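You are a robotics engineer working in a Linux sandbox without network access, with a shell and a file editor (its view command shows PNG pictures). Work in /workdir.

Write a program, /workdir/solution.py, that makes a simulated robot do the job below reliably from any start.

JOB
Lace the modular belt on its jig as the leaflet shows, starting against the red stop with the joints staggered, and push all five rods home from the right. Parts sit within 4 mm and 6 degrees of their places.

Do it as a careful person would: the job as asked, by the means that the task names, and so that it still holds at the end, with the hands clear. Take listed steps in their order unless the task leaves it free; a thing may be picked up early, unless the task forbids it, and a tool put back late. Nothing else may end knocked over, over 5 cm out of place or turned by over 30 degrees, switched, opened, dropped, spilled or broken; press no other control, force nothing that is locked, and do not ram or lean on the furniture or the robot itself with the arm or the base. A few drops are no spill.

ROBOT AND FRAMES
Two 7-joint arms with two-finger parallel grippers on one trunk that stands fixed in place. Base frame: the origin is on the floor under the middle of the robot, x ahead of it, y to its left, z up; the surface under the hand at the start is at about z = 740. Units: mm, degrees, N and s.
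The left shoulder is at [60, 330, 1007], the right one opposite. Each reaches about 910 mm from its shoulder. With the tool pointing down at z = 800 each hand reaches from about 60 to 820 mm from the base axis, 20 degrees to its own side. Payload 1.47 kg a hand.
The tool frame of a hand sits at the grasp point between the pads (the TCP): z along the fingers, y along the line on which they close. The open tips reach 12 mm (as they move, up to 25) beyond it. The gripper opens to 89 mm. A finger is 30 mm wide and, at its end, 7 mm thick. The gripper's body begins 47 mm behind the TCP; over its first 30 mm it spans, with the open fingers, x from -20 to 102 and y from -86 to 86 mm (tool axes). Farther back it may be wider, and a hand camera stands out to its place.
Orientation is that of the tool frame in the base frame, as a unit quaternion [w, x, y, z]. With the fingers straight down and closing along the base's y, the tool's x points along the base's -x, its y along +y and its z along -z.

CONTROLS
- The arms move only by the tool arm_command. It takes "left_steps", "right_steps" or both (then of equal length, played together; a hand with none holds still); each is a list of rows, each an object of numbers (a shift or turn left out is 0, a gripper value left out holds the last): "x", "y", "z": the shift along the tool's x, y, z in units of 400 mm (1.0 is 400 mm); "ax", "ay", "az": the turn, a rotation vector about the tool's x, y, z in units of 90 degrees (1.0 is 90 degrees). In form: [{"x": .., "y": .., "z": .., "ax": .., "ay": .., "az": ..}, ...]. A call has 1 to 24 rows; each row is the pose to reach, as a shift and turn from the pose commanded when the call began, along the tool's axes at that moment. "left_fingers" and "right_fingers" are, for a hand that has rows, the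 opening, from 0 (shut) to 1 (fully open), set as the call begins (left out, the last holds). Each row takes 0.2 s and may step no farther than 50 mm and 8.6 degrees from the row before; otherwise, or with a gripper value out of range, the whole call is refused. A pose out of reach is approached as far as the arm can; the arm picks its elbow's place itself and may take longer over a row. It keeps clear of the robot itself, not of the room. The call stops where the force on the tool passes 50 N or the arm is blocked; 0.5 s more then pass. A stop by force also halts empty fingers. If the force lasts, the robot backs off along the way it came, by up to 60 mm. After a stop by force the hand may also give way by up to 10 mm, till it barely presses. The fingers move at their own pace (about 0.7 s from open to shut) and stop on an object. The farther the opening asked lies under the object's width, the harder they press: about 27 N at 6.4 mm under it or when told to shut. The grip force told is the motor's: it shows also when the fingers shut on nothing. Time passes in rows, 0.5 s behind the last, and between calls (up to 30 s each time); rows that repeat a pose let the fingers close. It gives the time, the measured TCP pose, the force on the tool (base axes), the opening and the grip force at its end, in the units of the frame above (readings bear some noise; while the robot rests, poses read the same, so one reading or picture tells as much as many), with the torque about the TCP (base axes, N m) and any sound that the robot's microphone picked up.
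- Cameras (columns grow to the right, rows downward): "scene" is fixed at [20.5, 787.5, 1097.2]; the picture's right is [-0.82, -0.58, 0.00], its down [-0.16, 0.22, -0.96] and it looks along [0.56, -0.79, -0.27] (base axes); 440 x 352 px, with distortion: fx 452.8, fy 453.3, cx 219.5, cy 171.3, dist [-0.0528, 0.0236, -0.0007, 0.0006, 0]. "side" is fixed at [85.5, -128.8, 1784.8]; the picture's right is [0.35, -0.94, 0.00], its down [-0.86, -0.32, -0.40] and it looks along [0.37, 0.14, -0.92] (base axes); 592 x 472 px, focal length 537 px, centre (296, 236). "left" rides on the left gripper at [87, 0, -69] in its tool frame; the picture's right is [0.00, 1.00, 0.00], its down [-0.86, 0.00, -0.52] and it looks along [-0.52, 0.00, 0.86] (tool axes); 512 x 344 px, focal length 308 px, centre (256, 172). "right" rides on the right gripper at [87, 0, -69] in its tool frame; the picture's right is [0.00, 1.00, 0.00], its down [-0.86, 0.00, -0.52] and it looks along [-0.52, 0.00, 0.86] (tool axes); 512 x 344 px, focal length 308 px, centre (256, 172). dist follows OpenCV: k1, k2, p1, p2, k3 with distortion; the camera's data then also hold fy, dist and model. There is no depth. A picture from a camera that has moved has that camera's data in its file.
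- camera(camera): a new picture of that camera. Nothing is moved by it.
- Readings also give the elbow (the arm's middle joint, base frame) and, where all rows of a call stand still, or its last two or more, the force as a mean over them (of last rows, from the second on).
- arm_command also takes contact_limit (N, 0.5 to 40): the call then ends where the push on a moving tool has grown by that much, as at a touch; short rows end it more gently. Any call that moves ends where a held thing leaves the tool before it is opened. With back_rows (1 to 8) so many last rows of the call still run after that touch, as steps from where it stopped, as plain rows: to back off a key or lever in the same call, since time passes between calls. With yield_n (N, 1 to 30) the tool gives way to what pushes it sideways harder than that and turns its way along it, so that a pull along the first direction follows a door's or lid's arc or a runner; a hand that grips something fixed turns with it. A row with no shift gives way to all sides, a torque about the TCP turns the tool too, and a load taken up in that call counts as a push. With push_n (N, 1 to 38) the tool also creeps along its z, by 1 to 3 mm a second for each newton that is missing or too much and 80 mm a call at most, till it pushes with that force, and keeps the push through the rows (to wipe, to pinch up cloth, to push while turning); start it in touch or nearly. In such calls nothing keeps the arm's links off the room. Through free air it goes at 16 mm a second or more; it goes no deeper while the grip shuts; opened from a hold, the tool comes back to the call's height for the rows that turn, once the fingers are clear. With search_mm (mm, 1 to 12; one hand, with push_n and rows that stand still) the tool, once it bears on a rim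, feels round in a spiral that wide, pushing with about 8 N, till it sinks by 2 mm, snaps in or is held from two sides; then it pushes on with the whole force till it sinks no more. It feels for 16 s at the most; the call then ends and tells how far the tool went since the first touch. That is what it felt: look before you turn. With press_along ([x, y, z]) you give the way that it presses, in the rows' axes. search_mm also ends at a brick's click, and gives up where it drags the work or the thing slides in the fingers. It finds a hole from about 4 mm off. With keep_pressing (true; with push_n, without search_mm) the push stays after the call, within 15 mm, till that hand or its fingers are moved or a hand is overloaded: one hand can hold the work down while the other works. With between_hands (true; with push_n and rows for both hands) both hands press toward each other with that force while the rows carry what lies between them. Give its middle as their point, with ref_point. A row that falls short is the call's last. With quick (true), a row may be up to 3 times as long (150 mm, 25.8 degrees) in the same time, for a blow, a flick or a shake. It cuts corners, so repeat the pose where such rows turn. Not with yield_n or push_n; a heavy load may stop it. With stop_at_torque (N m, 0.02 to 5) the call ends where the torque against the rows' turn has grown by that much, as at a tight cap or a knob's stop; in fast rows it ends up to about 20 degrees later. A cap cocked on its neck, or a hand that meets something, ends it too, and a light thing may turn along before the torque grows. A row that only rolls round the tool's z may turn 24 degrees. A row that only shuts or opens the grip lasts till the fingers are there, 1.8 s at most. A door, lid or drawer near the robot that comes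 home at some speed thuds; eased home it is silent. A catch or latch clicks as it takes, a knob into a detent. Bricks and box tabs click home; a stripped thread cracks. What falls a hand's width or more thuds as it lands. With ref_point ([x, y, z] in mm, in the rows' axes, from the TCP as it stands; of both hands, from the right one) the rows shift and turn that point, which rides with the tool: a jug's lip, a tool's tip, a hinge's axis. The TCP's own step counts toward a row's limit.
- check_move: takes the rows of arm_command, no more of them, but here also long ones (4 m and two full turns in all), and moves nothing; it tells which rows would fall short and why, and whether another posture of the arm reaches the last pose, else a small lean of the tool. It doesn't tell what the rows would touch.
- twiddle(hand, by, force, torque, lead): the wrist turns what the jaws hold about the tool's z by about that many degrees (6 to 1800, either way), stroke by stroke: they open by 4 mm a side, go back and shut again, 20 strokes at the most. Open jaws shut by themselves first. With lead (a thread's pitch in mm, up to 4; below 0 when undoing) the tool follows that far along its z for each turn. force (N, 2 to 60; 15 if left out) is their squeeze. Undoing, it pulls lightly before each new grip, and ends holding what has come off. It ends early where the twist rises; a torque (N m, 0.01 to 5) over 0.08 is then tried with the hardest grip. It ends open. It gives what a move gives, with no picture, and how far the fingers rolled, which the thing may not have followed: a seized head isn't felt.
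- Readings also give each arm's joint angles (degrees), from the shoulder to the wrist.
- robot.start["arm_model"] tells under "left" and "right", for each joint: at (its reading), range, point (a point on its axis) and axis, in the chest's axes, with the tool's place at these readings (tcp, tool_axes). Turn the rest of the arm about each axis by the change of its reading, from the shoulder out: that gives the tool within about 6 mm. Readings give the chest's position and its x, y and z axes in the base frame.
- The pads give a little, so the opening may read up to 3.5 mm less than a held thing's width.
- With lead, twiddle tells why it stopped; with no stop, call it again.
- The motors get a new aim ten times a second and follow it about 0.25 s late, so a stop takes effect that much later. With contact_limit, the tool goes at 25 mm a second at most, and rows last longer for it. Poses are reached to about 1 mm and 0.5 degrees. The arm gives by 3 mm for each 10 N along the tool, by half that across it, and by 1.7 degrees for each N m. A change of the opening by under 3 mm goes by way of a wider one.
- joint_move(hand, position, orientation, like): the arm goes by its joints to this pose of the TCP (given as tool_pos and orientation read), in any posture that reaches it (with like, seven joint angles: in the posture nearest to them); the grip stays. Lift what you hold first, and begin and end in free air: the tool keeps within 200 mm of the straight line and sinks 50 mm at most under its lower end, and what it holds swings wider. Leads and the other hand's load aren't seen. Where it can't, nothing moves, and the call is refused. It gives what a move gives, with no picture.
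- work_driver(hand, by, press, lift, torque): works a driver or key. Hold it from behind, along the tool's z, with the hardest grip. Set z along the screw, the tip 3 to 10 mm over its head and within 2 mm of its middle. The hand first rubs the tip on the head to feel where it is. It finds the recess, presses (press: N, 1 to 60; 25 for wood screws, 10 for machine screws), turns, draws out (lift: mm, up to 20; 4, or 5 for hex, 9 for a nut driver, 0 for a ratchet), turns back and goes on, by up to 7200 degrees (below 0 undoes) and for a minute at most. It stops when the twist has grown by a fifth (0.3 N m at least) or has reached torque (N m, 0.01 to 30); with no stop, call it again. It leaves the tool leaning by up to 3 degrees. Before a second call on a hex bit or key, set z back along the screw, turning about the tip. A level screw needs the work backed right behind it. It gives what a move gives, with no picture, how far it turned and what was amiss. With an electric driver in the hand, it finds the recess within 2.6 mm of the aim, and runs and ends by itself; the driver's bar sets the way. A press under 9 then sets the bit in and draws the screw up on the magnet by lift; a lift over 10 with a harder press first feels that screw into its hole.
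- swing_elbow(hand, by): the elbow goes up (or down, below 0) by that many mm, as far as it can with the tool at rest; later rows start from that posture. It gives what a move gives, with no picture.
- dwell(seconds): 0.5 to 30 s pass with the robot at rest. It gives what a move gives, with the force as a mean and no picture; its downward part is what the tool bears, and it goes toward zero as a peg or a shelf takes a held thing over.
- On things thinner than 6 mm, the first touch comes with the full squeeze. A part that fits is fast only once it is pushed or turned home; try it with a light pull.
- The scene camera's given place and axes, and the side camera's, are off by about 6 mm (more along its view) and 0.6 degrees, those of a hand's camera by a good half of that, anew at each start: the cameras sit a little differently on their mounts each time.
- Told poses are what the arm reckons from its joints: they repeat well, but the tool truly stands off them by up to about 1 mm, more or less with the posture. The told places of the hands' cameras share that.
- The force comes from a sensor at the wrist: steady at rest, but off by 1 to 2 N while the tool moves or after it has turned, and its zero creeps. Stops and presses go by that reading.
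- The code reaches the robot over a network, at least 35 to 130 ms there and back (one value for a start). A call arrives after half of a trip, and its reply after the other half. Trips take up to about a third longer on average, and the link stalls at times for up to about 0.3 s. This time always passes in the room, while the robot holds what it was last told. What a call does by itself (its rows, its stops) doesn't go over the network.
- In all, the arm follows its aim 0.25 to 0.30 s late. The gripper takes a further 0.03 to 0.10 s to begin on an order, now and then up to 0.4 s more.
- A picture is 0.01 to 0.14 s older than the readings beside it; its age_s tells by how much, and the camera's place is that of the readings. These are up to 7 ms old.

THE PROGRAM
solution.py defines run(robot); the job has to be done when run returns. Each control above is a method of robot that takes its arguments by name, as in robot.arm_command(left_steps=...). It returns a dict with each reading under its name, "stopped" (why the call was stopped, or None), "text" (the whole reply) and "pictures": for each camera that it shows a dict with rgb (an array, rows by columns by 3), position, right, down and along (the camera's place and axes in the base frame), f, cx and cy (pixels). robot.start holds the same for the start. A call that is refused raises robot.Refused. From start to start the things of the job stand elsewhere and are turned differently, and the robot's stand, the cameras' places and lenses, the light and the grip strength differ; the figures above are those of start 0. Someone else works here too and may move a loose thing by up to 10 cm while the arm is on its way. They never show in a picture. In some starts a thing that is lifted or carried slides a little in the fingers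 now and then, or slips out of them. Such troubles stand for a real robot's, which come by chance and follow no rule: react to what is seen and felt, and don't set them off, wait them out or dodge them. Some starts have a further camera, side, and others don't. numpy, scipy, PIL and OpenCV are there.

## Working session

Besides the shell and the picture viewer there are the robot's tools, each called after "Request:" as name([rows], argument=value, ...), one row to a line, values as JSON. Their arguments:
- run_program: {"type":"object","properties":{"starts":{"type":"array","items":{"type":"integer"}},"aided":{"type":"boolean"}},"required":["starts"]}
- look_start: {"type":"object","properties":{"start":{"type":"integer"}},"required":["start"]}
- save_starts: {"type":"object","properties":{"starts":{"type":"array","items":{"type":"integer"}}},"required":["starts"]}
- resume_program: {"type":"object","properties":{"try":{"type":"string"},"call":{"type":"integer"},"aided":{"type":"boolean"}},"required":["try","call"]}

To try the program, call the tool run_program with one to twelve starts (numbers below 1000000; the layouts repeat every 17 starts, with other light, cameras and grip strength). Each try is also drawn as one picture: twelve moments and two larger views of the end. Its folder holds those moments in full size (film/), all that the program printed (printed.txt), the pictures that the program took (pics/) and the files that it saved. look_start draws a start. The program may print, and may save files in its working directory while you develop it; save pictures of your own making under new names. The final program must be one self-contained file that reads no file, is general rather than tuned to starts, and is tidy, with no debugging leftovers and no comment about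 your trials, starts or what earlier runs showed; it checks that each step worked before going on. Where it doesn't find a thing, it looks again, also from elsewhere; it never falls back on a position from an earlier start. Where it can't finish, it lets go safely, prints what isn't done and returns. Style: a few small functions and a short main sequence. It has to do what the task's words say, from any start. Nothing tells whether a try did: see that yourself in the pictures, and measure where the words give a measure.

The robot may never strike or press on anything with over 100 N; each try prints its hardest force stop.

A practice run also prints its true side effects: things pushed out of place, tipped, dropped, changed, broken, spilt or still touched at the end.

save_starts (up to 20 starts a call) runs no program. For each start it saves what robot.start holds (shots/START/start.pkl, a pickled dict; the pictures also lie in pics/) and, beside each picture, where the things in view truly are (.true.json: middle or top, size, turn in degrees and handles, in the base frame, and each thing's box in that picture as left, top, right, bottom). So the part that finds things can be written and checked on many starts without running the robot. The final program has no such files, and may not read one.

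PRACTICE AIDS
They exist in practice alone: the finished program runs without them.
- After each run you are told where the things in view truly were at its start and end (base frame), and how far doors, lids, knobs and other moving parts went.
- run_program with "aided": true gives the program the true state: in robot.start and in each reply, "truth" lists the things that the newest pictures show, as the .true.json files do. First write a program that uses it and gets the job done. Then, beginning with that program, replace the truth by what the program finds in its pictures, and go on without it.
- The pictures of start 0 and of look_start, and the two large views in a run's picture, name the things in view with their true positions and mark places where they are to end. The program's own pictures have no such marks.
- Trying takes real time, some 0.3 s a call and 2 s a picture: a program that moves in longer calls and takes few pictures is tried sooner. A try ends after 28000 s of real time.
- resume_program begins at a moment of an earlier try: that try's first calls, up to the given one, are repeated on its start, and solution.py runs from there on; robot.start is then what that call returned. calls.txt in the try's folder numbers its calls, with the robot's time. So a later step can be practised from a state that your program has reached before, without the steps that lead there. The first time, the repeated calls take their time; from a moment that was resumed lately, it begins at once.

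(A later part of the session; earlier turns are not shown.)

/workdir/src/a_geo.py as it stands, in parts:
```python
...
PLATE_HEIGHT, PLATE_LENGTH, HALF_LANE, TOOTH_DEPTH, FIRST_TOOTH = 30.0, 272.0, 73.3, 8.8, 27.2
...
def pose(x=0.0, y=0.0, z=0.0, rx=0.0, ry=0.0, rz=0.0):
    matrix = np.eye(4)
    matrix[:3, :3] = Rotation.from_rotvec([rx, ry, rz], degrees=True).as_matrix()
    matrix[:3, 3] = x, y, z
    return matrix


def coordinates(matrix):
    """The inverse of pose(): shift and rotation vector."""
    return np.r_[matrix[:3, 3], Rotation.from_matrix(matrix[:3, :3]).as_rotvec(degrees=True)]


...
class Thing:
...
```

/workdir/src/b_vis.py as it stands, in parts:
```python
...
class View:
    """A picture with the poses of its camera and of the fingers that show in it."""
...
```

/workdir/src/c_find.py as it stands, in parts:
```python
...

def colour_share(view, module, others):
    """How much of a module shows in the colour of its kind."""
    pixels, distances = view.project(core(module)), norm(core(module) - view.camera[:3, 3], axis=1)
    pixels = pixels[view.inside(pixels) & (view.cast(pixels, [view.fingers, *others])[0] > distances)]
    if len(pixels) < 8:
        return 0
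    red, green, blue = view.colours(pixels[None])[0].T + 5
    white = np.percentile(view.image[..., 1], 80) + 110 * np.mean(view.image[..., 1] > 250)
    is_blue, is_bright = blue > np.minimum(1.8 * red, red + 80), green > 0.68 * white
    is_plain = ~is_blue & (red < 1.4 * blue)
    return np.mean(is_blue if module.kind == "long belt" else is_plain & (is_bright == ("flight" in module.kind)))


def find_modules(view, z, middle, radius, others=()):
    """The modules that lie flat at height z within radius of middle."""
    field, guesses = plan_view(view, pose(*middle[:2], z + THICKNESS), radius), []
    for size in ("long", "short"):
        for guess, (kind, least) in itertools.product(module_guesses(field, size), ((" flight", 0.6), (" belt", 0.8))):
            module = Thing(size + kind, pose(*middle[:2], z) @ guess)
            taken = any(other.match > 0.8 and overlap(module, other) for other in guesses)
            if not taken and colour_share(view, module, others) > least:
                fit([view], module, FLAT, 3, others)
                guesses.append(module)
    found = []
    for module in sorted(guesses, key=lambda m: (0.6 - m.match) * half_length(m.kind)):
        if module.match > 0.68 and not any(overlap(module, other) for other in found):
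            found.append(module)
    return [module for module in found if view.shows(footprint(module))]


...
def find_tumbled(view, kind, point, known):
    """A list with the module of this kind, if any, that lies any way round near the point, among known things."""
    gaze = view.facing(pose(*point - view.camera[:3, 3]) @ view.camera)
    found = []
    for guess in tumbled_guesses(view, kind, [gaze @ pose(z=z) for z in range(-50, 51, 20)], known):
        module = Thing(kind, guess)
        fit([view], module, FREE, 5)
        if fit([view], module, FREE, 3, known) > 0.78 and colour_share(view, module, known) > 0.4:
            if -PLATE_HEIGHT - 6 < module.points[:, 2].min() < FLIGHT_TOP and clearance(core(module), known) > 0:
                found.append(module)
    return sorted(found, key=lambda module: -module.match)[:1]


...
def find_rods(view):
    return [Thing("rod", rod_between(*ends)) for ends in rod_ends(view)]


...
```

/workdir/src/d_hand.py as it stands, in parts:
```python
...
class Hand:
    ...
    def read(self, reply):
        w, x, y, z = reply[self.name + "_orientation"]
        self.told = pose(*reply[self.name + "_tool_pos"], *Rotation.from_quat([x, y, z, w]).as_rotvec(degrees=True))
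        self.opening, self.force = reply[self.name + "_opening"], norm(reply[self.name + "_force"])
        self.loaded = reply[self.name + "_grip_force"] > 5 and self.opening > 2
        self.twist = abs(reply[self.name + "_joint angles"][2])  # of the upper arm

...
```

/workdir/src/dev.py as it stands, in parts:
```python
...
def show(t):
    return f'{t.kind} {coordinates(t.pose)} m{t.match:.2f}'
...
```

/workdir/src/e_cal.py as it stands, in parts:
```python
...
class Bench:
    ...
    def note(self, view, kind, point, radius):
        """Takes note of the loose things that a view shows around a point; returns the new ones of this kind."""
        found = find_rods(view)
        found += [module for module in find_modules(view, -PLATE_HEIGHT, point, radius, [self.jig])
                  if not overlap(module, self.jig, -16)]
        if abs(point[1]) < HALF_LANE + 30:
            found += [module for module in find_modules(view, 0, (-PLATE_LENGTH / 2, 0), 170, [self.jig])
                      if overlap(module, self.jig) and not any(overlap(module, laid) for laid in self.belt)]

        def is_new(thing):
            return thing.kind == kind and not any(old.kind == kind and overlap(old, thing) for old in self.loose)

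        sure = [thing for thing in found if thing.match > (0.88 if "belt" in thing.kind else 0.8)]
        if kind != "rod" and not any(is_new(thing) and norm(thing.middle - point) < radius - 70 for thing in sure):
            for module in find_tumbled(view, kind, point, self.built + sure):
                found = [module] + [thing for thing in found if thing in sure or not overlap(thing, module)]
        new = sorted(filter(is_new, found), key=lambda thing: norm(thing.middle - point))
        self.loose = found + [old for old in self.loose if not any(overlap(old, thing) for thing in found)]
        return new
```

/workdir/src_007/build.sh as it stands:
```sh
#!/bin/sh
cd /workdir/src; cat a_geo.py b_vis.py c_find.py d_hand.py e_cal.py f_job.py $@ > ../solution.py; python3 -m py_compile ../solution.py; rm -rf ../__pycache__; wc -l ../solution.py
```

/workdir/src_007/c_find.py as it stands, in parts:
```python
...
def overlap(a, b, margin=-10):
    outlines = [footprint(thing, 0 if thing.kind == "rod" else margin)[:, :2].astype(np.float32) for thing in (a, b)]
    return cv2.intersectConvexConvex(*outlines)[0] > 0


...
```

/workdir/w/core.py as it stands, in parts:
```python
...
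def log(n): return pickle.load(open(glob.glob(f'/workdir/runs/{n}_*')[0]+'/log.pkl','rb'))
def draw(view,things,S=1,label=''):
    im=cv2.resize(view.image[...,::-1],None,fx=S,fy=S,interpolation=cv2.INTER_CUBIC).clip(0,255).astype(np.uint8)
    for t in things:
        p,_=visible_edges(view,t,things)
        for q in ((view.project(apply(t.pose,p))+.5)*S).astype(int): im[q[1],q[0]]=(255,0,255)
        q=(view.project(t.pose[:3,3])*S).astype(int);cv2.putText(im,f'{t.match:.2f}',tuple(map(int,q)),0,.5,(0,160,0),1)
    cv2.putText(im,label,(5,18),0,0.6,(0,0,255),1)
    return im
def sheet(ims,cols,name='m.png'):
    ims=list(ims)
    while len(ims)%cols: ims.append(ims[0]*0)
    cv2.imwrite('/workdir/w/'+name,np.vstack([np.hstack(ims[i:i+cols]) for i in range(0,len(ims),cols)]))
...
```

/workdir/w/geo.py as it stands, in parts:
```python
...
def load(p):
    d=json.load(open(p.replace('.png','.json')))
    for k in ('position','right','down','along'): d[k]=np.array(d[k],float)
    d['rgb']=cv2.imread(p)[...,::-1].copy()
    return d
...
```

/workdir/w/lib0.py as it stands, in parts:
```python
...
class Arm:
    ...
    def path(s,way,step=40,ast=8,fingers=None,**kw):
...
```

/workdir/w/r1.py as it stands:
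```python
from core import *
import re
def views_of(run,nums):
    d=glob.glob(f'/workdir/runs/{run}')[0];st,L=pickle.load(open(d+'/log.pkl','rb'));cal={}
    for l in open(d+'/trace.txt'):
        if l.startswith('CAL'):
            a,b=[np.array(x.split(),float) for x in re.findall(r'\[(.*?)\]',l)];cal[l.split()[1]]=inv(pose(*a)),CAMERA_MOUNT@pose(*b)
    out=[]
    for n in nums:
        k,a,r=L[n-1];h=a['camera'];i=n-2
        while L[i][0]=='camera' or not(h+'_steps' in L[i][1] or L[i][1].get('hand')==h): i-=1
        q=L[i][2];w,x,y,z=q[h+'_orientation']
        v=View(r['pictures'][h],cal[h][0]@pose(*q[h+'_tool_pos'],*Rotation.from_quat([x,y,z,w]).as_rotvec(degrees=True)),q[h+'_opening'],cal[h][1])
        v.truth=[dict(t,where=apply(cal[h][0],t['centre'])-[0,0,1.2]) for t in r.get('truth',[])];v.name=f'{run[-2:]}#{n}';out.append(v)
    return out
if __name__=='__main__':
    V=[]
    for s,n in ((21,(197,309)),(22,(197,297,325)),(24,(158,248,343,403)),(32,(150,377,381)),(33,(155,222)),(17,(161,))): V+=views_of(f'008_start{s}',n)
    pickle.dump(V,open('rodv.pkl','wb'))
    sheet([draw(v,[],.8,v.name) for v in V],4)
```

```bash
cd /workdir/w; python3 - <<'E'
import pickle,numpy as np
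st,L=pickle.load(open('/workdir/runs/011_start42/log.pkl','rb'))
for n in range(592,606):
    k,a,r=L[n-1]
    if k=='camera': print(n,'camera',a);continue
    h=a.get('hand') or ('left' if 'left_steps' in a else 'right')
    print(n,k,h,len(a.get(h+'_steps',[])),{x:y for x,y in a.items() if 'steps' not in x},r[h+'_tool_pos'],r[h+'_orientation'],r[h+'_joint angles'],r['stopped'])
    print('     ',[l[:600] for l in r['text'].split('\n') if not l.startswith(('left','right','chest','time'))])
E
grep -n "#59[0-9] \|#60[0-9] " /workdir/runs/011_start42/trace.txt | cut -c1-200
```

```text
592 arm_command right 13 {'contact_limit': 5} [385.2, -132.8, 819.6] [0.0, -0.176, 0.984, -0.001] [46.5, -1.8, -15.3, 146.6, -1.0, 35.2, -168.3] None
      []
593 arm_command right 8 {'contact_limit': 4} [384.9, -133.1, 794.4] [0.0, -0.176, 0.984, -0.001] [46.4, 2.4, -15.0, 147.4, 1.0, 30.3, -169.8] None
      []
594 arm_command right 2 {'right_fingers': 0.0} [384.9, -133.0, 794.7] [0.0, -0.176, 0.984, -0.001] [46.4, 2.3, -15.0, 147.4, 1.0, 30.3, -169.8] None
      []
595 arm_command right 5 {} [384.9, -133.3, 870.4] [0.0, -0.176, 0.984, -0.001] [45.5, -9.1, -14.2, 143.8, -3.3, 45.0, -166.5] None
      []
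596 arm_command right 24 {} [398.3, -65.2, 870.2] [0.116, 0.983, 0.084, 0.117] [39.9, 0.0, 5.7, 135.6, -26.9, 46.1, 55.0] None
      []
597 arm_command right 14 {} [403.6, -32.1, 843.6] [0.271, 0.653, -0.653, 0.27] [56.1, 34.5, -2.7, 94.2, -23.4, 89.9, 151.6] None
      []
598 arm_command right 8 {'contact_limit': 3} [403.6, -32.0, 813.7] [0.271, 0.654, -0.653, 0.27] [56.0, 37.3, -2.7, 94.8, -23.3, 86.7, 152.9] stopped in row 8 (right hand): the force on the tool changed by as much as was asked; the commanded pose now lies on the row's line, as far along as the tool got
      ["stopped in row 8 (right hand): the force on the tool changed by as much as was asked; the commanded pose now lies on the row's line, as far along as the tool got"]
599 arm_command right 2 {'right_fingers': 0.6404494382022472} [403.4, -32.0, 813.7] [0.272, 0.654, -0.653, 0.269] [56.0, 37.3, -2.7, 94.8, -23.3, 86.7, 152.9] None
      []
600 arm_command right 11 {} [403.1, -13.9, 832.4] [0.272, 0.654, -0.653, 0.269] [57.0, 38.2, -2.4, 90.0, -22.6, 90.8, 152.2] None
      []
601 arm_command right 24 {} [403.2, -14.0, 832.3] [0.272, 0.654, -0.653, 0.269] [56.9, 38.2, -2.4, 90.0, -22.6, 90.8, 152.2] None
      []
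602 arm_command left 12 {'left_fingers': 1.0} [397.9, 310.4, 931.4] [-0.001, 0.708, -0.706, 0.0] [28.5, -25.6, -23.6, 145.7, -11.8, 58.5, -76.7] None
      []
603 camera {'camera': 'left'}
604 arm_command right 24 {} [403.2, -14.0, 832.3] [0.272, 0.654, -0.653, 0.269] [56.9, 38.2, -2.4, 90.0, -22.6, 90.8, 152.2] None
      []
605 arm_command left 8 {'left_fingers': 1.0} [397.9, 310.4, 931.4] [-0.001, 0.708, -0.706, 0.0] [28.5, -25.6, -23.5, 145.7, -11.8, 58.5, -76.7] None
      []
976:  #590 tip_onto_plate camera right
978:  #591 tip_onto_plate 957.2 r [385.7, -132.5, 877.4] F [-0.7, -0.1, 0.3] o 57.6
979:  #592 tip_onto_plate 960.4 r [385.2, -132.8, 819.6] F [0.1, 0.2, -0.4] o 57.6
980:  #593 take 962.7 r [384.9, -133.1, 794.4] F [0.1, -0.1, 0.6] o 57.6
981:  #594 take 964.4 r [384.9, -133.0, 794.7] F [-0.2, -0.2, 0.6] o 52.1
982:  #595 carry 966.0 r [384.9, -133.3, 870.4] F [-0.1, -0.1, 0.4] o 52.1
983:  #596 carry 971.5 r [398.3, -65.2, 870.2] F [0.8, -0.1, -0.4] o 52.1
984:  #597 carry 974.9 r [403.6, -32.1, 843.6] F [0.5, -0.1, -0.3] o 52.1
986:  #598 tip_onto_plate 977.1 r [403.6, -32.0, 813.7] F [-0.1, 0.2, 0.0] o 52.1 stopped in row 8 (right hand): the force on the tool changed by as much as was asked; the commanded pose now l
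987:  #599 tip_onto_plate 978.7 r [403.4, -32.0, 813.7] F [0.1, 0.1, 0.0] o 56.8
988:  #600 tip_onto_plate 980.7 r [403.1, -13.9, 832.4] F [0.0, 0.2, 0.0] o 56.8
990:  #601 park 981.5 r [403.2, -14.0, 832.3] F [0.0, 0.3, 0.1] o 56.8
991:  #602 approach 982.4 l [397.9, 310.4, 931.4] F [-0.6, 0.1, 0.0] o 88.7
992:  #603 approach camera left
996:  #604 park 988.7 r [403.2, -14.0, 832.3] F [0.1, 0.6, -0.2] o 56.8
997:  #605 approach 989.5 l [397.9, 310.4, 931.4] F [-0.6, 0.0, 0.1] o 88.7
998:  #606 approach camera left
1001:  #607 park 997.9 l [397.9, 310.3, 931.4] F [-0.6, -0.2, 0.2] o 88.7
1002:  #608 park 998.9 l [397.9, 310.3, 931.4] F [-0.7, 0.2, 0.2] o 88.7
1003:  #609 park 999.8 l [397.9, 310.4, 931.4] F [-0.8, 0.0, 0.5] o 88.7
```

```bash
cd /workdir/w; python3 - <<'E'
import pickle,numpy as np
st,L=pickle.load(open('/workdir/runs/011_start42/log.pkl','rb'))
for n in (600,601,602,607):
    k,a,r=L[n-1]
    print(n,k,r['text']);print([x for x in r if x not in('text',)])
for n in range(606,len(L)+1):
    k,a,r=L[n-1]
    if k=='camera': continue
    h=a.get('hand') or ('left' if 'left_steps' in a else 'right')
    if k!='swing_elbow': print(n,k,h,len(a.get(h+'_steps',[])),r['time'],r[h+'_tool_pos'],r[h+'_elbow'],r['stopped'])
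E
```

```text
600 arm_command time: 980.7
left_tool_pos: [397.9, 310.3, 931.4]
left_orientation: [-0.001, 0.708, -0.706, 0.0]
left_force: [-0.7, 0.3, 0.2]
left_torque: [-0.05, -0.1, -0.01]
left_opening: 88.7
left_grip_force: 0.0
left_joint angles: [28.5, -25.6, -23.6, 145.7, -11.8, 58.5, -76.7]
left_elbow: [-3.1, 388.1, 1292.0]
right_tool_pos: [403.1, -13.9, 832.4]
right_orientation: [0.272, 0.654, -0.653, 0.269]
right_force: [0.0, 0.2, 0.0]
right_torque: [-0.02, 0.0, 0.0]
right_opening: 56.8
right_grip_force: 0.0
right_joint angles: [57.0, 38.2, -2.4, 90.0, -22.6, 90.8, 152.2]
right_elbow: [183.0, -144.9, 1204.9]
right hand out of reach, approached as far as the arm can: row 7 (row 7: the arm would meet the other arm; short by 6.0 mm and 0.0 degrees)
right joints allow a turn about the tool's z of: [30.0, -170.0]
chest position: [0.0, -0.1, 1006.9]
chest axes: [[1.0, 0.0, 0.0], [0.0, 1.0, 0.0], [0.0, 0.0, 1.0]]
['stopped', 'time', 'left_tool_pos', 'left_orientation', 'left_force', 'left_torque', 'left_opening', 'left_grip_force', 'left_joint angles', 'left_elbow', 'right_tool_pos', 'right_orientation', 'right_force', 'right_torque', 'right_opening', 'right_grip_force', 'right_joint angles', 'right_elbow', 'right hand out of reach, approached as far as the arm can', "right joints allow a turn about the tool's z of", 'chest position', 'chest axes', 'truth', 'pictures']
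601 arm_command time: 981.5
left_tool_pos: [397.9, 310.4, 931.4]
left_orientation: [-0.001, 0.708, -0.706, 0.0]
left_force: [-0.8, 0.1, -0.1]
left_torque: [-0.02, -0.1, -0.01]
left_opening: 88.7
left_grip_force: 0.1
left_joint angles: [28.5, -25.6, -23.6, 145.7, -11.8, 58.5, -76.7]
left_elbow: [-3.1, 388.1, 1292.0]
right_tool_pos: [403.2, -14.0, 832.3]
right_orientation: [0.272, 0.654, -0.653, 0.269]
right_force: [0.0, 0.3, 0.1]
right_torque: [-0.02, 0.0, 0.0]
right_opening: 56.8
right_grip_force: 0.0
right_joint angles: [56.9, 38.2, -2.4, 90.0, -22.6, 90.8, 152.2]
right_elbow: [183.0, -144.9, 1204.9]
right hand out of reach, approached as far as the arm can: row 1 (row 1: the arm would meet the other arm; short by 12.0 mm and 0.0 degrees)
right joints allow a turn about the tool's z of: [30.0, -170.0]
chest position: [0.0, -0.1, 1006.9]
chest axes: [[1.0, 0.0, 0.0], [0.0, 1.0, 0.0], [0.0, 0.0, 1.0]]
['stopped', 'time', 'left_tool_pos', 'left_orientation', 'left_force', 'left_torque', 'left_opening', 'left_grip_force', 'left_joint angles', 'left_elbow', 'right_tool_pos', 'right_orientation', 'right_force', 'right_torque', 'right_opening', 'right_grip_force', 'right_joint angles', 'right_elbow', 'right hand out of reach, approached as far as the arm can', "right joints allow a turn about the tool's z of", 'chest position', 'chest axes', 'truth', 'pictures']
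602 arm_command time: 982.4
left_tool_pos: [397.9, 310.4, 931.4]
left_orientation: [-0.001, 0.708, -0.706, 0.0]
left_force: [-0.6, 0.1, 0.0]
left_torque: [-0.02, -0.07, -0.01]
left_opening: 88.7
left_grip_force: 0.1
left_joint angles: [28.5, -25.6, -23.6, 145.7, -11.8, 58.5, -76.7]
left_elbow: [-3.1, 388.1, 1292.0]
left hand out of reach, approached as far as the arm can: row 1 (row 1: the arm would meet the other arm; short by 37.0 mm and 0.0 degrees)
right_tool_pos: [403.2, -14.0, 832.3]
right_orientation: [0.272, 0.654, -0.653, 0.269]
right_force: [0.1, 0.2, 0.0]
right_torque: [-0.02, 0.01, -0.01]
right_opening: 56.8
right_grip_force: 0.0
right_joint angles: [56.9, 38.2, -2.4, 90.0, -22.6, 90.8, 152.2]
right_elbow: [183.0, -144.9, 1204.9]
left joints allow a turn about the tool's z of: [140.0, -310.0]
chest position: [0.0, -0.1, 1006.9]
chest axes: [[1.0, 0.0, 0.0], [0.0, 1.0, 0.0], [0.0, 0.0, 1.0]]
['stopped', 'time', 'left_tool_pos', 'left_orientation', 'left_force', 'left_torque', 'left_opening', 'left_grip_force', 'left_joint angles', 'left_elbow', 'left hand out of reach, approached as far as the arm can', 'right_tool_pos', 'right_orientation', 'right_force', 'right_torque', 'right_opening', 'right_grip_force', 'right_joint angles', 'right_elbow', "left joints allow a turn about the tool's z of", 'chest position', 'chest axes', 'truth', 'pictures']
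607 swing_elbow time: 997.9
left_tool_pos: [397.9, 310.3, 931.4]
left_orientation: [-0.001, 0.708, -0.706, 0.0]
left_force: [-0.6, -0.2, 0.2]
left_torque: [0.03, -0.08, -0.01]
left_opening: 88.7
left_grip_force: 0.0
left_joint angles: [28.5, -25.6, -23.5, 145.7, -11.8, 58.5, -76.7]
left_elbow: [-3.1, 388.1, 1292.0]
left hand out of reach, approached as far as the arm can: row 1
right_tool_pos: [403.2, -14.0, 832.3]
right_orientation: [0.272, 0.654, -0.653, 0.269]
right_force: [0.0, 0.1, 0.1]
right_torque: [0.01, 0.0, -0.01]
right_opening: 56.8
right_grip_force: 0.1
right_joint angles: [56.9, 38.2, -2.4, 90.0, -22.6, 90.8, 152.2]
right_elbow: [183.0, -144.9, 1204.9]
chest position: [0.0, -0.1, 1006.9]
chest axes: [[1.0, 0.0, 0.0], [0.0, 1.0, 0.0], [0.0, 0.0, 1.0]]
['stopped', 'time', 'left_tool_pos', 'left_orientation', 'left_force', 'left_torque', 'left_opening', 'left_grip_force', 'left_joint angles', 'left_elbow', 'left hand out of reach, approached as far as the arm can', 'right_tool_pos', 'right_orientation', 'right_force', 'right_torque', 'right_opening', 'right_grip_force', 'right_joint angles', 'right_elbow', 'chest position', 'chest axes', 'truth', 'pictures']
613 arm_command right 24 1003.9 [403.2, -14.0, 832.3] [183.0, -144.9, 1204.9] None
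615 arm_command right 24 1006.3 [403.2, -14.0, 832.3] [183.0, -144.9, 1204.9] None
616 arm_command left 12 1007.1 [397.9, 310.4, 931.4] [-3.1, 388.1, 1292.0] None
618 arm_command right 24 1013.9 [403.2, -14.0, 832.3] [183.0, -144.9, 1204.9] None
619 arm_command left 6 1014.7 [401.8, 309.7, 932.5] [0.8, 385.8, 1293.1] None
627 arm_command right 24 1029.2 [403.3, -14.1, 832.3] [183.0, -144.9, 1204.9] None
629 arm_command right 24 1031.7 [403.3, -14.1, 832.3] [183.0, -144.9, 1204.9] None
630 arm_command left 12 1032.5 [401.8, 309.7, 932.8] [0.8, 385.8, 1293.1] None
632 arm_command right 24 1038.1 [403.3, -14.1, 832.3] [183.0, -144.9, 1204.9] None
633 arm_command left 12 1038.9 [401.8, 309.7, 932.8] [0.8, 385.8, 1293.1] None
641 arm_command right 24 1053.3 [403.2, -14.1, 832.3] [183.0, -144.9, 1204.9] None
643 arm_command right 24 1056.0 [403.2, -14.1, 832.3] [183.0, -144.9, 1204.9] None
644 arm_command left 12 1056.8 [401.8, 309.7, 932.8] [0.8, 385.8, 1293.1] None
646 arm_command right 24 1065.2 [403.2, -14.1, 832.3] [183.0, -144.9, 1204.9] None
647 arm_command left 12 1066.0 [401.8, 309.7, 932.8] [0.8, 385.8, 1293.1] None
655 arm_command right 24 1081.6 [403.2, -14.1, 832.3] [183.0, -144.9, 1204.9] None
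657 arm_command right 24 1084.3 [403.3, -14.1, 832.3] [183.0, -144.9, 1204.9] None
658 arm_command left 12 1085.2 [401.8, 309.7, 932.8] [0.8, 385.8, 1293.1] None
660 arm_command right 24 1093.4 [403.2, -14.1, 832.3] [183.0, -144.9, 1204.9] None
661 arm_command left 8 1094.2 [401.8, 309.7, 932.8] [0.8, 385.8, 1293.1] None
669 arm_command right 24 1109.7 [403.3, -14.1, 832.3] [183.0, -144.9, 1204.9] None
671 arm_command right 24 1112.5 [403.2, -14.1, 832.3] [183.0, -144.9, 1204.9] None
672 arm_command left 12 1113.3 [401.8, 309.7, 932.8] [0.8, 385.8, 1293.1] None
674 arm_command right 24 1120.7 [403.2, -14.1, 832.3] [183.0, -144.9, 1204.9] None
675 arm_command left 8 1121.5 [401.8, 309.7, 932.8] [0.8, 385.8, 1293.1] None
683 arm_command right 24 1136.9 [403.3, -14.1, 832.3] [183.0, -144.9, 1204.9] None
685 arm_command right 24 1139.5 [403.3, -14.1, 832.3] [183.0, -144.9, 1204.9] None
686 arm_command left 12 1140.3 [401.8, 309.7, 932.8] [0.8, 385.8, 1293.1] None
688 arm_command right 24 1148.3 [403.3, -14.1, 832.3] [183.0, -144.9, 1204.9] None
689 arm_command left 4 1149.2 [401.8, 309.7, 932.8] [0.8, 385.8, 1293.1] None
697 arm_command right 24 1164.0 [403.2, -14.1, 832.3] [183.0, -144.9, 1204.9] None
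699 arm_command right 24 1167.0 [403.2, -14.1, 832.3] [183.0, -144.9, 1204.9] None
700 arm_command left 12 1167.8 [401.8, 309.7, 932.8] [0.8, 385.8, 1293.1] None
702 arm_command right 24 1176.8 [403.2, -14.1, 832.3] [183.0, -144.9, 1204.9] None
703 arm_command left 8 1179.0 [528.0, 399.9, 980.8] [112.9, 336.8, 1299.9] None
705 arm_command right 24 1193.1 [398.2, -348.7, 931.4] [-6.8, -435.1, 1277.9] None
706 arm_command right 2 1194.1 [397.6, -349.4, 931.8] [-6.1, -433.9, 1278.1] None
713 arm_command left 8 1202.1 [456.8, 602.9, 876.4] [163.0, 352.1, 1286.2] None
715 arm_command left 10 1212.8 [397.4, 310.2, 931.1] [-4.1, 386.0, 1291.9] None
722 arm_command right 8 1220.6 [527.4, -439.1, 981.2] [119.0, -339.9, 1298.9] None
730 arm_command right 8 1238.2 [397.4, -349.6, 931.7] [-10.1, -375.0, 1293.2] None
```

```bash
cd /workdir/runs/011_start42; ls . film | head -40; sed -n '598,604p' calls.txt | cut -c1-300
```

```text
.:
calls.txt
film
film.png
log.pkl
pics
printed.txt
solution.py
trace.txt

film:
00_0s.png
01_39s.png
02_87s.png
03_128s.png
04_202s.png
05_283s.png
06_440s.png
07_611s.png
08_755s.png
09_886s.png
10_1104s.png
11_1244s.png
598 977.1 s arm_command
599 978.7 s arm_command
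600 980.7 s arm_command
601 981.5 s arm_command
602 982.4 s arm_command
603 982.4 s camera
604 988.7 s arm_command
```

```bash
cd /workdir/w; python3 - <<'E'
import pickle,numpy as np,glob
for d in sorted(glob.glob('/workdir/runs/011_*')):
    st,L=pickle.load(open(d+'/log.pkl','rb'))
    print(d[-7:],len(L),'swings',sum(k=='swing_elbow' for k,a,r in L))
    for h in('left','right'):
        s=[];prev=st
        for n,(k,a,r) in enumerate(L):
            if k=='camera':continue
            if k=='swing_elbow' and a['hand']==h:
                j=r[h+'_joint angles'];p=prev[h+'_joint angles']
                if pk!='swing_elbow': s.append(f'|#{n+1} J2 {p[1]:.0f}: {p[2]:.0f}')
                if abs(j[2]-p[2])>1: s.append(f'{j[2]:.0f}')
            prev=r;pk=k
        print('  ',h,np.round(st[h+'_joint angles'][:3]),' '.join(s)[:230])
E
```

```text
start11 531 swings 36
   left [ 39. -17. -15.] |#174 J2 -25: -18 |#182 J2 -25: -18 |#218 J2 -25: -18 |#294 J2 -28: -34 -26 -7 |#439 J2 -26: -24 -3
   right [ 76. -38. -44.] |#3 J2 -36: -40 0 |#243 J2 -25: -17 |#263 J2 -25: -17 |#390 J2 -29: -35 -26 -11
start40 864 swings 265
   left [ 39. -14. -14.] |#191 J2 -43: -54 -30 -19 |#271 J2 -28: -33 -25 -7 |#357 J2 -25: -21 |#376 J2 -25: -21 |#405 J2 -25: -21 |#429 J2 -25: -21 |#487 J2 -33: -43 -27 -12 |#583 J2 -29: -36 -28 -16 |#606 J2 -24: -16 |#626 J2 -24: -16 |#705 J2 -26: -26 -
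   right [ 80. -31. -46.] |#3 J2 -36: -40 -5 |#9 J2 -24: -16 |#19 J2 -24: -16 |#27 J2 -24: -16 |#38 J2 -24: -16 |#46 J2 -24: -16 |#66 J2 -24: -16 |#95 J2 -24: -16 |#114 J2 -24: -16 |#145 J2 -24: -16 |#165 J2 -24: -16 |#184 J2 -24: -16 |#220 J2 -24: -16 |#2
start41 336 swings 126
   left [ 61. -21. -21.] |#2 J2 -30: -26 -18 |#231 J2 -30: -36 -29 -15 |#309 J2 -25: -16
   right [ 62. -33. -25.] |#13 J2 -38: -50 -18 |#23 J2 -25: -18 |#31 J2 -25: -18 |#52 J2 -25: -18 |#81 J2 -25: -18 |#101 J2 -25: -18 |#132 J2 -25: -18 |#151 J2 -25: -18 |#180 J2 -25: -18 |#200 J2 -25: -18 |#240 J2 -24: -17 |#252 J2 -24: -17 |#264 J2 -25: -
start42 736 swings 210
   left [ 38. -20. -14.] |#187 J2 -33: -44 -7 |#239 J2 -24: -18 |#268 J2 -24: -18 |#291 J2 -24: -18 |#363 J2 -28: -33 -25 -2 |#448 J2 -28: -31 -23 |#470 J2 -26: -23 |#493 J2 -26: -23 |#519 J2 -26: -23 |#537 J2 -26: -23 |#555 J2 -25: -22 |#573 J2 -26: -24 
   right [ 95. -43. -56.] |#3 J2 -44: -50 -23 -7 |#10 J2 -25: -18 |#20 J2 -25: -18 |#28 J2 -25: -18 |#58 J2 -25: -18 |#78 J2 -25: -18 |#108 J2 -25: -18 |#128 J2 -25: -18 |#157 J2 -25: -18 |#209 J2 -25: -16 |#321 J2 -26: -26 -11 |#528 J2 -25: -18 |#546 J2 -
start43 683 swings 134
   left [ 42.  -9. -13.] |#215 J2 -31: -39 -18 |#223 J2 -25: -18 |#294 J2 -26: -26 -10 |#403 J2 -26: -27 -11 |#537 J2 -34: -46 -15 |#571 J2 -24: -16 |#579 J2 -24: -16 |#650 J2 -29: -35 -28 -11
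   right [ 94. -45. -57.] |#3 J2 -44: -50 -23 -7 |#10 J2 -25: -19 |#20 J2 -25: -19 |#28 J2 -25: -19 |#48 J2 -25: -19 |#77 J2 -25: -19 |#97 J2 -25: -19 |#128 J2 -25: -19 |#157 J2 -25: -19 |#179 J2 -25: -19 |#247 J2 -25: -19 |#264 J2 -25: -19 |#373 J2 -28: -
start44 929 swings 313
   left [27. -6.  2.] |#311 J2 -25: -21 |#346 J2 -25: -21 |#376 J2 -25: -21 |#402 J2 -25: -21 |#475 J2 -30: -39 -12 |#651 J2 -29: -37 -33 -24 |#676 J2 -25: -24 |#707 J2 -25: -24 |#734 J2 -25: -24 |#821 J2 -33: -45 -32 -20 |#847 J2 -25: -20 |#867 J2 -25
   right [-67.  29.  90.] |#3 J2 40: 135 153 162 |#14 J2 43: 125 150 162 |#24 J2 25: 162 |#32 J2 25: 162 |#61 J2 25: 162 |#90 J2 25: 161 |#98 J2 25: 161 |#109 J2 25: 161 |#117 J2 25: 161 |#146 J2 25: 161 |#166 J2 25: 161 |#204 J2 25: 161 |#213 J2 30: 144 1
start46 684 swings 116
   left [ 39. -18. -14.] |#112 J2 -51: -59 -32 -19 |#188 J2 -30: -36 -32 -19 |#196 J2 -25: -19 |#228 J2 -25: -19 |#236 J2 -25: -19 |#311 J2 -27: -30 -19 |#342 J2 -25: -19 |#362 J2 -25: -19 |#385 J2 -25: -19 |#465 J2 -28: -35 -27 -12 |#544 J2 -31: -39 -15 
   right [ 94. -41. -56.] |#3 J2 -43: -49 -15 |#9 J2 -26: -27 -12 |#261 J2 -25: -15 |#281 J2 -25: -15 |#415 J2 -27: -29 -17 |#435 J2 -25: -17 |#485 J2 -25: -18 |#514 J2 -25: -18 |#617 J2 -28: -34 -26 -8
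start47 692 swings 179
   left [ 40. -13. -14.] |#163 J2 -38: -51 -25 -6 |#191 J2 -25: -16 |#199 J2 -25: -16 |#271 J2 -26: -23 |#291 J2 -26: -23 |#304 J2 -26: -23 |#322 J2 -26: -23 |#351 J2 -26: -23 |#374 J2 -26: -22 |#454 J2 -32: -42 -22 |#554 J2 -29: -37 -33 -24 |#584 J2 -32:
   right [ 79. -34. -44.] |#3 J2 -36: -40 -7 |#9 J2 -25: -17 |#19 J2 -25: -17 |#27 J2 -25: -17 |#48 J2 -25: -17 |#77 J2 -25: -17 |#96 J2 -25: -17 |#127 J2 -25: -17 |#156 J2 -25: -17 |#223 J2 -25: -18 |#241 J2 -25: -18 |#404 J2 -31: -40 -18 |#424 J2 -25: -1
start48 938 swings 250
   left [ 40. -15. -14.] |#289 J2 -25: -18 |#297 J2 -25: -18 |#379 J2 -26: -22 |#399 J2 -26: -22 |#428 J2 -26: -22 |#451 J2 -26: -22 |#535 J2 -27: -29 -17 |#636 J2 -42: -54 -22 |#659 J2 -26: -22 |#679 J2 -26: -22 |#697 J2 -26: -22 |#769 J2 -31: -41 -21 |#
   right [ 74. -42. -42.] |#3 J2 -36: -40 -27 -18 |#14 J2 -27: -30 -20 |#24 J2 -25: -20 |#32 J2 -25: -20 |#53 J2 -25: -20 |#82 J2 -25: -20 |#102 J2 -25: -20 |#133 J2 -25: -20 |#141 J2 -25: -20 |#170 J2 -25: -20 |#192 J2 -25: -20 |#211 J2 -25: -20 |#230 J2 
start49 595 swings 70
   left [ 40. -12. -13.] |#163 J2 -32: -42 -26 -6 |#224 J2 -27: -30 -18 |#244 J2 -25: -18 |#275 J2 -25: -18 |#298 J2 -25: -18 |#368 J2 -28: -33 -25 -7 |#454 J2 -28: -33 -24 -3
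   right [104. -47. -69.] |#3 J2 -48: -53 -3 |#328 J2 -28: -34 -27 -10 |#513 J2 -28: -31 -24 |#525 J2 -26: -22 |#537 J2 -26: -23 |#549 J2 -26: -23 |#561 J2 -26: -24 |#573 J2 -26: -23 |#585 J2 -26: -24 -6
```

```bash
cd /workdir/w; python3 seq.py 011_start49 | cut -c1-400; python3 seq.py 011_start40 | tail -3 | cut -c1-400; grep -n "camera" ../runs/011_start49/trace.txt | tail -24 | awk '{print $2,$5}' | tr '\n' ' '; python3 - <<'E'
from r1 import *
st,L=pickle.load(open('/workdir/runs/011_start49/log.pkl','rb'))
N=[n+1 for n,(k,a,r) in enumerate(L) if k=='camera' and a['camera']=='left' and n>505]
print(N)
V=views_of('011_start49',N)
for t in V[0].truth:
    if t['name'].startswith('long belt'): print(t['name'],t['where'],t['yaw'])
sheet([draw(v,[],.9,v.name) for v in V],3)
E
```

```text
== 011_start49 Not done: no long belt is to be seen; 11 of 12 modules are laid, 4 of 5 rods are home.
  lb: A2#16 nopick A2#23 seek1#35 L[-94,55,16]t10 nocarry A1#37t10 ok
  sf: A1#87 seek1#99 L[-198,140,-9]t0 nocarry A1#101 ok
  lf: A1#124 seek1#136 L[-16,185,-9]t0 nocarry A1#138 ok
  lb: A1#187 seek1#199 L[-161,122,0]t29 nocarry A1#201t29 ok
  sb: A1#231 seek1#243 L[-197,-134,-22]t0 nocarry A1#251 ok
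  lb: A1#331 seek1#343 L[-193,69,18]t12 nocarry A1#345t12 ok
  r: A1#371 seek2#385 L[-126,-217,-15]t81 nocarry nothrea A1#387 ok
  r: A1#457 seek2#471 L[-164,-215,-16]t81 nocarry nothrea A1#473 ok
  sf: A1#546 seek1#558 L[-254,260,-10]t0 nocarry A1#560 ok
  sb: A1#613 seek1#625 L[-253,-271,-22]t0 nocarry A1#633 ok
  lb: A1#663 seek1#674 L[-171,157,-23]t0 nocarry A1#682 ok
#481 right #488 right #490 right #493 right #498 right #503 right #507 right #509 right #520 left #523 right #532 left #535 right #544 left #547 right #556 left #559 right #568 left #571 right #580 left #583 right #587 left #589 right #591 left #594 right [520, 532, 544, 556, 568, 580, 587, 591]
long belt module [-140.01  -22.6     6.94] -90.0
long belt module [-72.11  72.47 -23.06] -107.0
long belt module [-102.06   25.44    6.94] -90.0
long belt module [-27.06  25.52   6.94] -90.0
```

View /workdir/w/m.png

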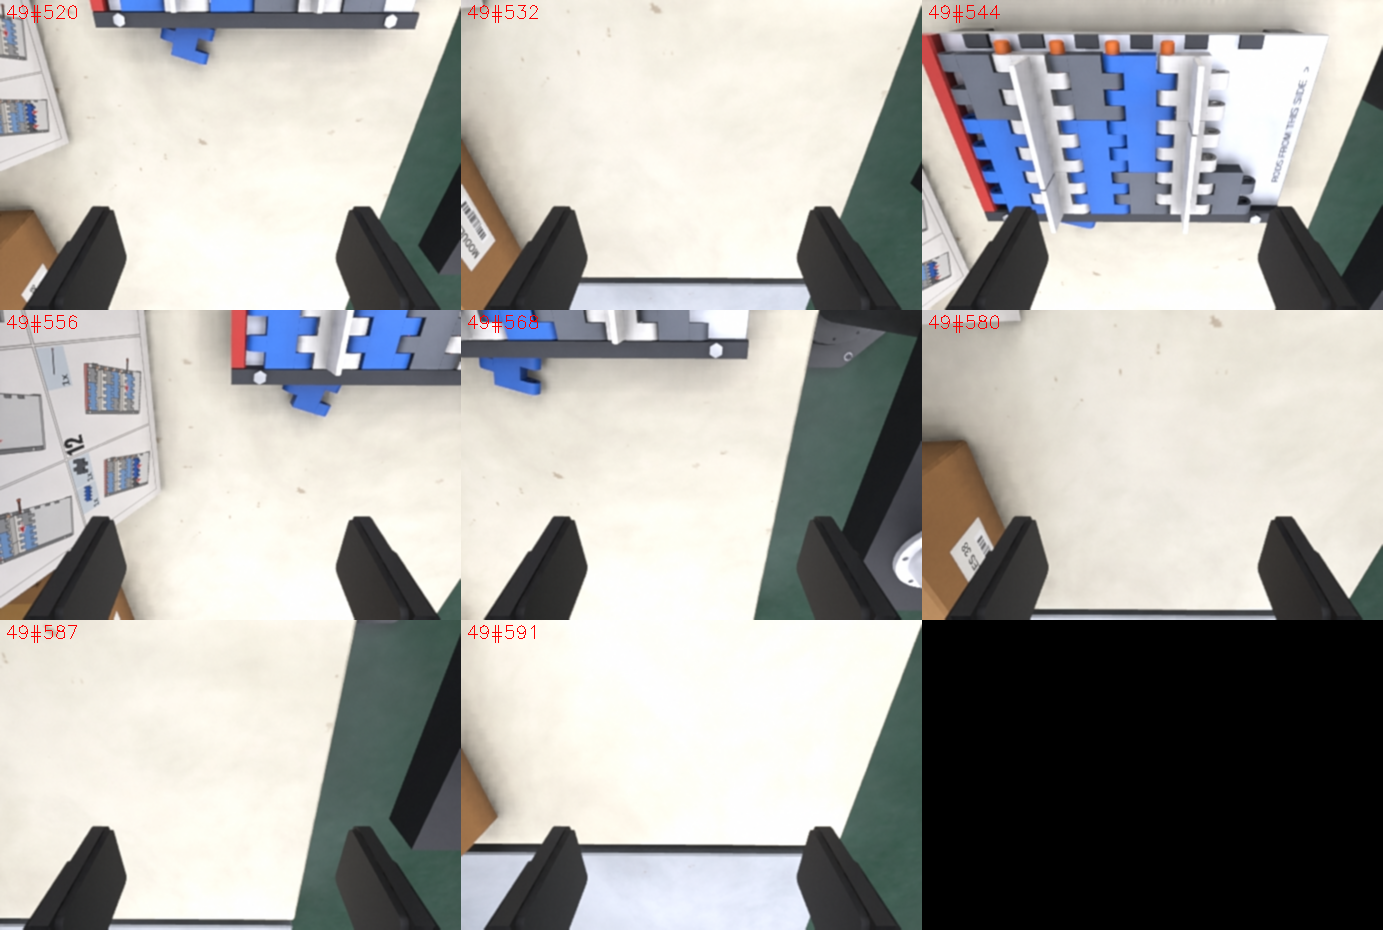

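```bash
cd /workdir/w; ls ../runs | tr '\n' ' '; cat > mv.py <<'E'
import pickle,numpy as np,glob,os
O=np.array([637.2,-19.7,768.8])
for d in sorted(glob.glob('/workdir/runs/0*')):
    if not os.path.exists(d+'/log.pkl'): continue
    try: st,L=pickle.load(open(d+'/log.pkl','rb'))
    except Exception as e: print(d,'bad');continue
    if 'truth' not in st: continue
    T0=[t for t in st['truth']]
    out=None
    for n,(k,a,r) in enumerate(L[:40]):
        if k!='camera':
            if 'left_grip_force' in r and max(r['left_grip_force'],r['right_grip_force'])>10: break
            continue
        for t in r.get('truth',[]):
            if 'module' in t['name'] and min(np.linalg.norm(np.subtract(t['centre'],u['centre'])) for u in T0)>8:
                gone=[u for u in T0 if u['name']==t['name'] and min(np.linalg.norm(np.subtract(x['centre'],u['centre'])) for x in r['truth'])>8]
                out=(n+1,t['name'],(t['centre']-O).round(),t['yaw'],[((u['centre']-O).round().tolist(),u['yaw']) for u in gone])
    print(d[-12:],out)
E
python3 mv.py | grep -v None; python3 mv.py | grep -c None
```

```text
002_start0 003_start0 004_start0 005_start0 006_start1 006_start2 007_start1 007_start10 007_start11 007_start13 007_start14 007_start3 007_start4 007_start5 007_start6 007_start7 007_start8 007_start9 008_start17 008_start18 008_start19 008_start20 008_start21 008_start22 008_start24 008_start26 008_start27 008_start29 008_start32 008_start33 009_start34 009_start35 009_start36 009_start37 009_start38 009_start39 010_start1 011_start11 011_start40 011_start41 011_start42 011_start43 011_start44 011_start46 011_start47 011_start48 011_start49 /workdir/runs/003_start0 bad
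s/007_start8 (32, 'long belt module', array([-112.,  180.,  -22.]), -79.0, [([-91.0, 137.0, -22.0], -83.0)])
/011_start40 (37, 'long belt module', array([-70., 192., -22.]), -85.0, [([-89.0, 139.0, -22.0], -84.0)])
/011_start49 (26, 'long belt module', array([-72.,  72., -22.]), -107.0, [([-89.0, 136.0, -22.0], -101.0)])
41
```

```bash
cd /workdir/w; cat > mv.py <<'E'
import pickle,numpy as np,glob,os,sys
O=np.array([637.2,-19.7,768.8])
for d in sorted(glob.glob('/workdir/runs/'+sys.argv[1]+'*')):
    if not os.path.exists(d+'/log.pkl'): continue
    try: st,L=pickle.load(open(d+'/log.pkl','rb'))
    except Exception as e: continue
    if 'truth' not in st: continue
    T0=st['truth'];out=[];gripped=False
    for n,(k,a,r) in enumerate(L):
        if k!='camera':
            if 'left_grip_force' in r and max(r['left_grip_force'],r['right_grip_force'])>10: gripped=True
            continue
        T=r.get('truth',[])
        if not gripped:
          for t in T:
            if min(np.linalg.norm(np.subtract(t['centre'],u['centre'])) for u in T0)>8:
                gone=[u for u in T0 if u['name']==t['name'] and min(np.linalg.norm(np.subtract(x['centre'],u['centre'])) for x in T)>8]
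                if gone: out.append((n+1,t['name'],(t['centre']-O).round().tolist(),t['yaw'],[((u['centre']-O).round().tolist(),u['yaw']) for u in gone]))
        T0=T;gripped=False
    print(d[-12:],len(L),*out)
E
python3 mv.py 0 | cut -c1-330; python3 - <<'E'
import json,numpy as np
O=np.array([637.2,-19.7,768.8])
for t in json.load(open('/workdir/shots/100/pics/000_left.true.json'))['things']: print(t['name'],(t['centre']-O).round(),t['yaw'],t.get('size'))
E
```

```text
s/004_start0 158
s/005_start0 66
s/006_start1 306
s/006_start2 386 (39, 'short belt module', [-243.0, 176.0, -22.0], -101.0, [([-259.0, 151.0, -22.0], -95.0)])
s/007_start1 414
/007_start10 394
/007_start11 431 (358, 'long belt module', [107.0, 381.0, -22.0], -108.0, [([27.0, 333.0, -22.0], -105.0)])
/007_start13 407
/007_start14 428
s/007_start3 389
s/007_start4 402
s/007_start5 412
s/007_start6 412
s/007_start7 398 (221, 'long belt module', [18.0, 343.0, -22.0], -95.0, [([29.0, 267.0, -22.0], -99.0)])
s/007_start8 400 (22, 'long belt module', [-112.0, 180.0, -22.0], -79.0, [([-91.0, 137.0, -22.0], -83.0)])
s/007_start9 387
/008_start17 293
/008_start18 161
/008_start19 262 (61, 'short belt module', [-249.0, 179.0, -22.0], -106.0, [([-259.0, 151.0, -22.0], -95.0)])
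/008_start20 418
/008_start21 345
/008_start22 365
/008_start24 446 (56, 'short belt module', [-200.0, 171.0, -22.0], -87.0, [([-267.0, 151.0, -22.0], -76.0)])
/008_start26 113
/008_start27 88 (59, 'long belt module', [-37.0, 19.0, 8.0], -94.0, [([-50.0, 20.0, 8.0], -94.0)])
/008_start29 156
/008_start32 465
/008_start33 556
/009_start34 276
/009_start35 285
/009_start36 279
/009_start37 210
/009_start38 275
/009_start39 285
/011_start11 531 (396, 'long belt module', [-153.0, 382.0, -22.0], -94.0, [([-173.0, 330.0, -22.0], -94.0)])
/011_start40 864 (37, 'long belt module', [-70.0, 192.0, -22.0], -85.0, [([-89.0, 139.0, -22.0], -84.0)])
/011_start41 336
/011_start42 736
/011_start43 683
/011_start44 929 (108, 'short flight module', [-262.0, 208.0, -9.0], -43.0, [([-281.0, 268.0, -9.0], -63.0)])
/011_start46 684 (122, 'short flight module', [-95.0, 1.0, 21.0], 178.0, [([-159.0, -35.0, 21.0], 180.0)])
/011_start47 692
/011_start48 938
/011_start49 595 (19, 'long belt module', [-72.0, 72.0, -22.0], -107.0, [([-89.0, 136.0, -22.0], -101.0)])
long belt module [ 69. 308. -22.] -58.0 [95.0, 52.0, 14.0]
short belt module [-240. -346.  -22.] -59.0 [47.0, 52.0, 14.0]
short flight module [-248.  330.   -9.] -72.0 [47.0, 52.0, 39.0]
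long flight module [ -6. 188.  -9.] -91.0 [95.0, 52.0, 39.0]
long belt module [-89. 136. -22.] -101.0 [95.0, 52.0, 14.0]
short belt module [-250. -248.  -22.] -100.0 [47.0, 52.0, 14.0]
short belt module [-209. -153.  -22.] -70.0 [47.0, 52.0, 14.0]
long belt module [-167.  324.  -22.] -86.0 [95.0, 52.0, 14.0]
long flight module [-82. 320.  -9.] -92.0 [95.0, 52.0, 39.0]
short flight module [-283.  254.   -9.] -72.0 [47.0, 52.0, 39.0]
short belt module [-183.  231.  -22.] -86.0 [47.0, 52.0, 14.0]
long belt module [-172.  139.  -22.] -92.0 [95.0, 52.0, 14.0]
hinge rod [-171. -301.  -12.] 180.0 [10.0, 10.0, 151.0]
hinge rod [-131. -301.  -12.] 180.0 [10.0, 10.0, 151.0]
hinge rod [ -91. -301.  -12.] 180.0 [10.0, 10.0, 151.0]
hinge rod [ -51. -301.  -12.] 180.0 [10.0, 10.0, 151.0]
```

```bash
cd /workdir; cp -r src src_011; cd src; python3 - <<'E'
import re
def sub(f,a,b):
    s=open(f).read(); assert s.count(a)==1,(f,a,s.count(a)); open(f,'w').write(s.replace(a,b))
sub('c_find.py','''def colour_share(view, module, others):
    """How much of a module shows in the colour of its kind."""''','''def colour_share(view, module, others, samples):
    """How much of a module shows in the colour of its kind; none unless so many points of its core show."""''')
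sub('c_find.py','if len(pixels) < 8:','if len(pixels) < samples:')
sub('c_find.py','colour_share(view, module, others) > least','colour_share(view, module, others, 2 if kind == " belt" else 8) > least')
sub('c_find.py','colour_share(view, module, known) > 0.4','colour_share(view, module, known, 8) > 0.4')
sub('e_cal.py','''        found = find_rods(view)
        found += [module for module in find_modules(view, -PLATE_HEIGHT, point, radius, [self.jig])
                  if not overlap(module, self.jig, -16)]
''','''        found = find_rods(view) + find_modules(view, -PLATE_HEIGHT, point, radius, [self.jig])
''')
E
cd ../w; cat > t1.py <<'E'
from r1 import *
st,L=pickle.load(open('/workdir/runs/011_start49/log.pkl','rb'))
N=[n+1 for n,(k,a,r) in enumerate(L) if k=='camera' and a['camera']=='left' and 14<n<32]+[520,556,568]
V=views_of('011_start49',N);ims=[];jig=Thing('jig',pose())
View.shows=lambda s,p:True
for v in V:
    t=time.time()
    F=find_modules(v,-30,(-80,120),130,[jig])
    print(v.name,round(time.time()-t,1),[f'{m.kind} {coordinates(m.pose)[[0,1,5]].round()} {m.match:.2f}' for m in F])
    ims.append(draw(v,F+[jig],.9,v.name))
sheet(ims,3)
E
python3 t1.py; nproc
```

```text
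49#16 1.2 ['long belt [-90. 137. -11.] 0.98', 'long belt [-173.  140.   -2.] 0.96', 'long flight [ -6. 188.  -1.] 0.82', 'short belt [-183.  233.    4.] 0.94']
49#19 0.7 ['long belt [-73.  72. -17.] 0.95', 'long belt [-173.  140.   -2.] 0.92', 'short belt [-184.  233.    4.] 0.97', 'short flight [ -6. 164.  -1.] 0.75']
49#21 1.0 ['long belt [-173.  140.   -2.] 0.95', 'long flight [ -6. 188.  -1.] 0.81', 'short belt [-183.  232.    4.] 0.96']
49#23 0.9 ['long belt [-173.  140.   -2.] 0.98', 'long flight [ -6. 188.  -0.] 0.80', 'short belt [-184.  233.    5.] 0.98']
49#26 0.9 ['long belt [-173.  140.   -2.] 0.99', 'short belt [-183.  233.    5.] 0.99']
49#520 0.4 ['long belt [-73.  72. -17.] 0.99']
49#556 0.7 ['long belt [-73.  72. -17.] 0.98']
49#568 0.4 ['long belt [-73.  72. -17.] 0.97']
2
```

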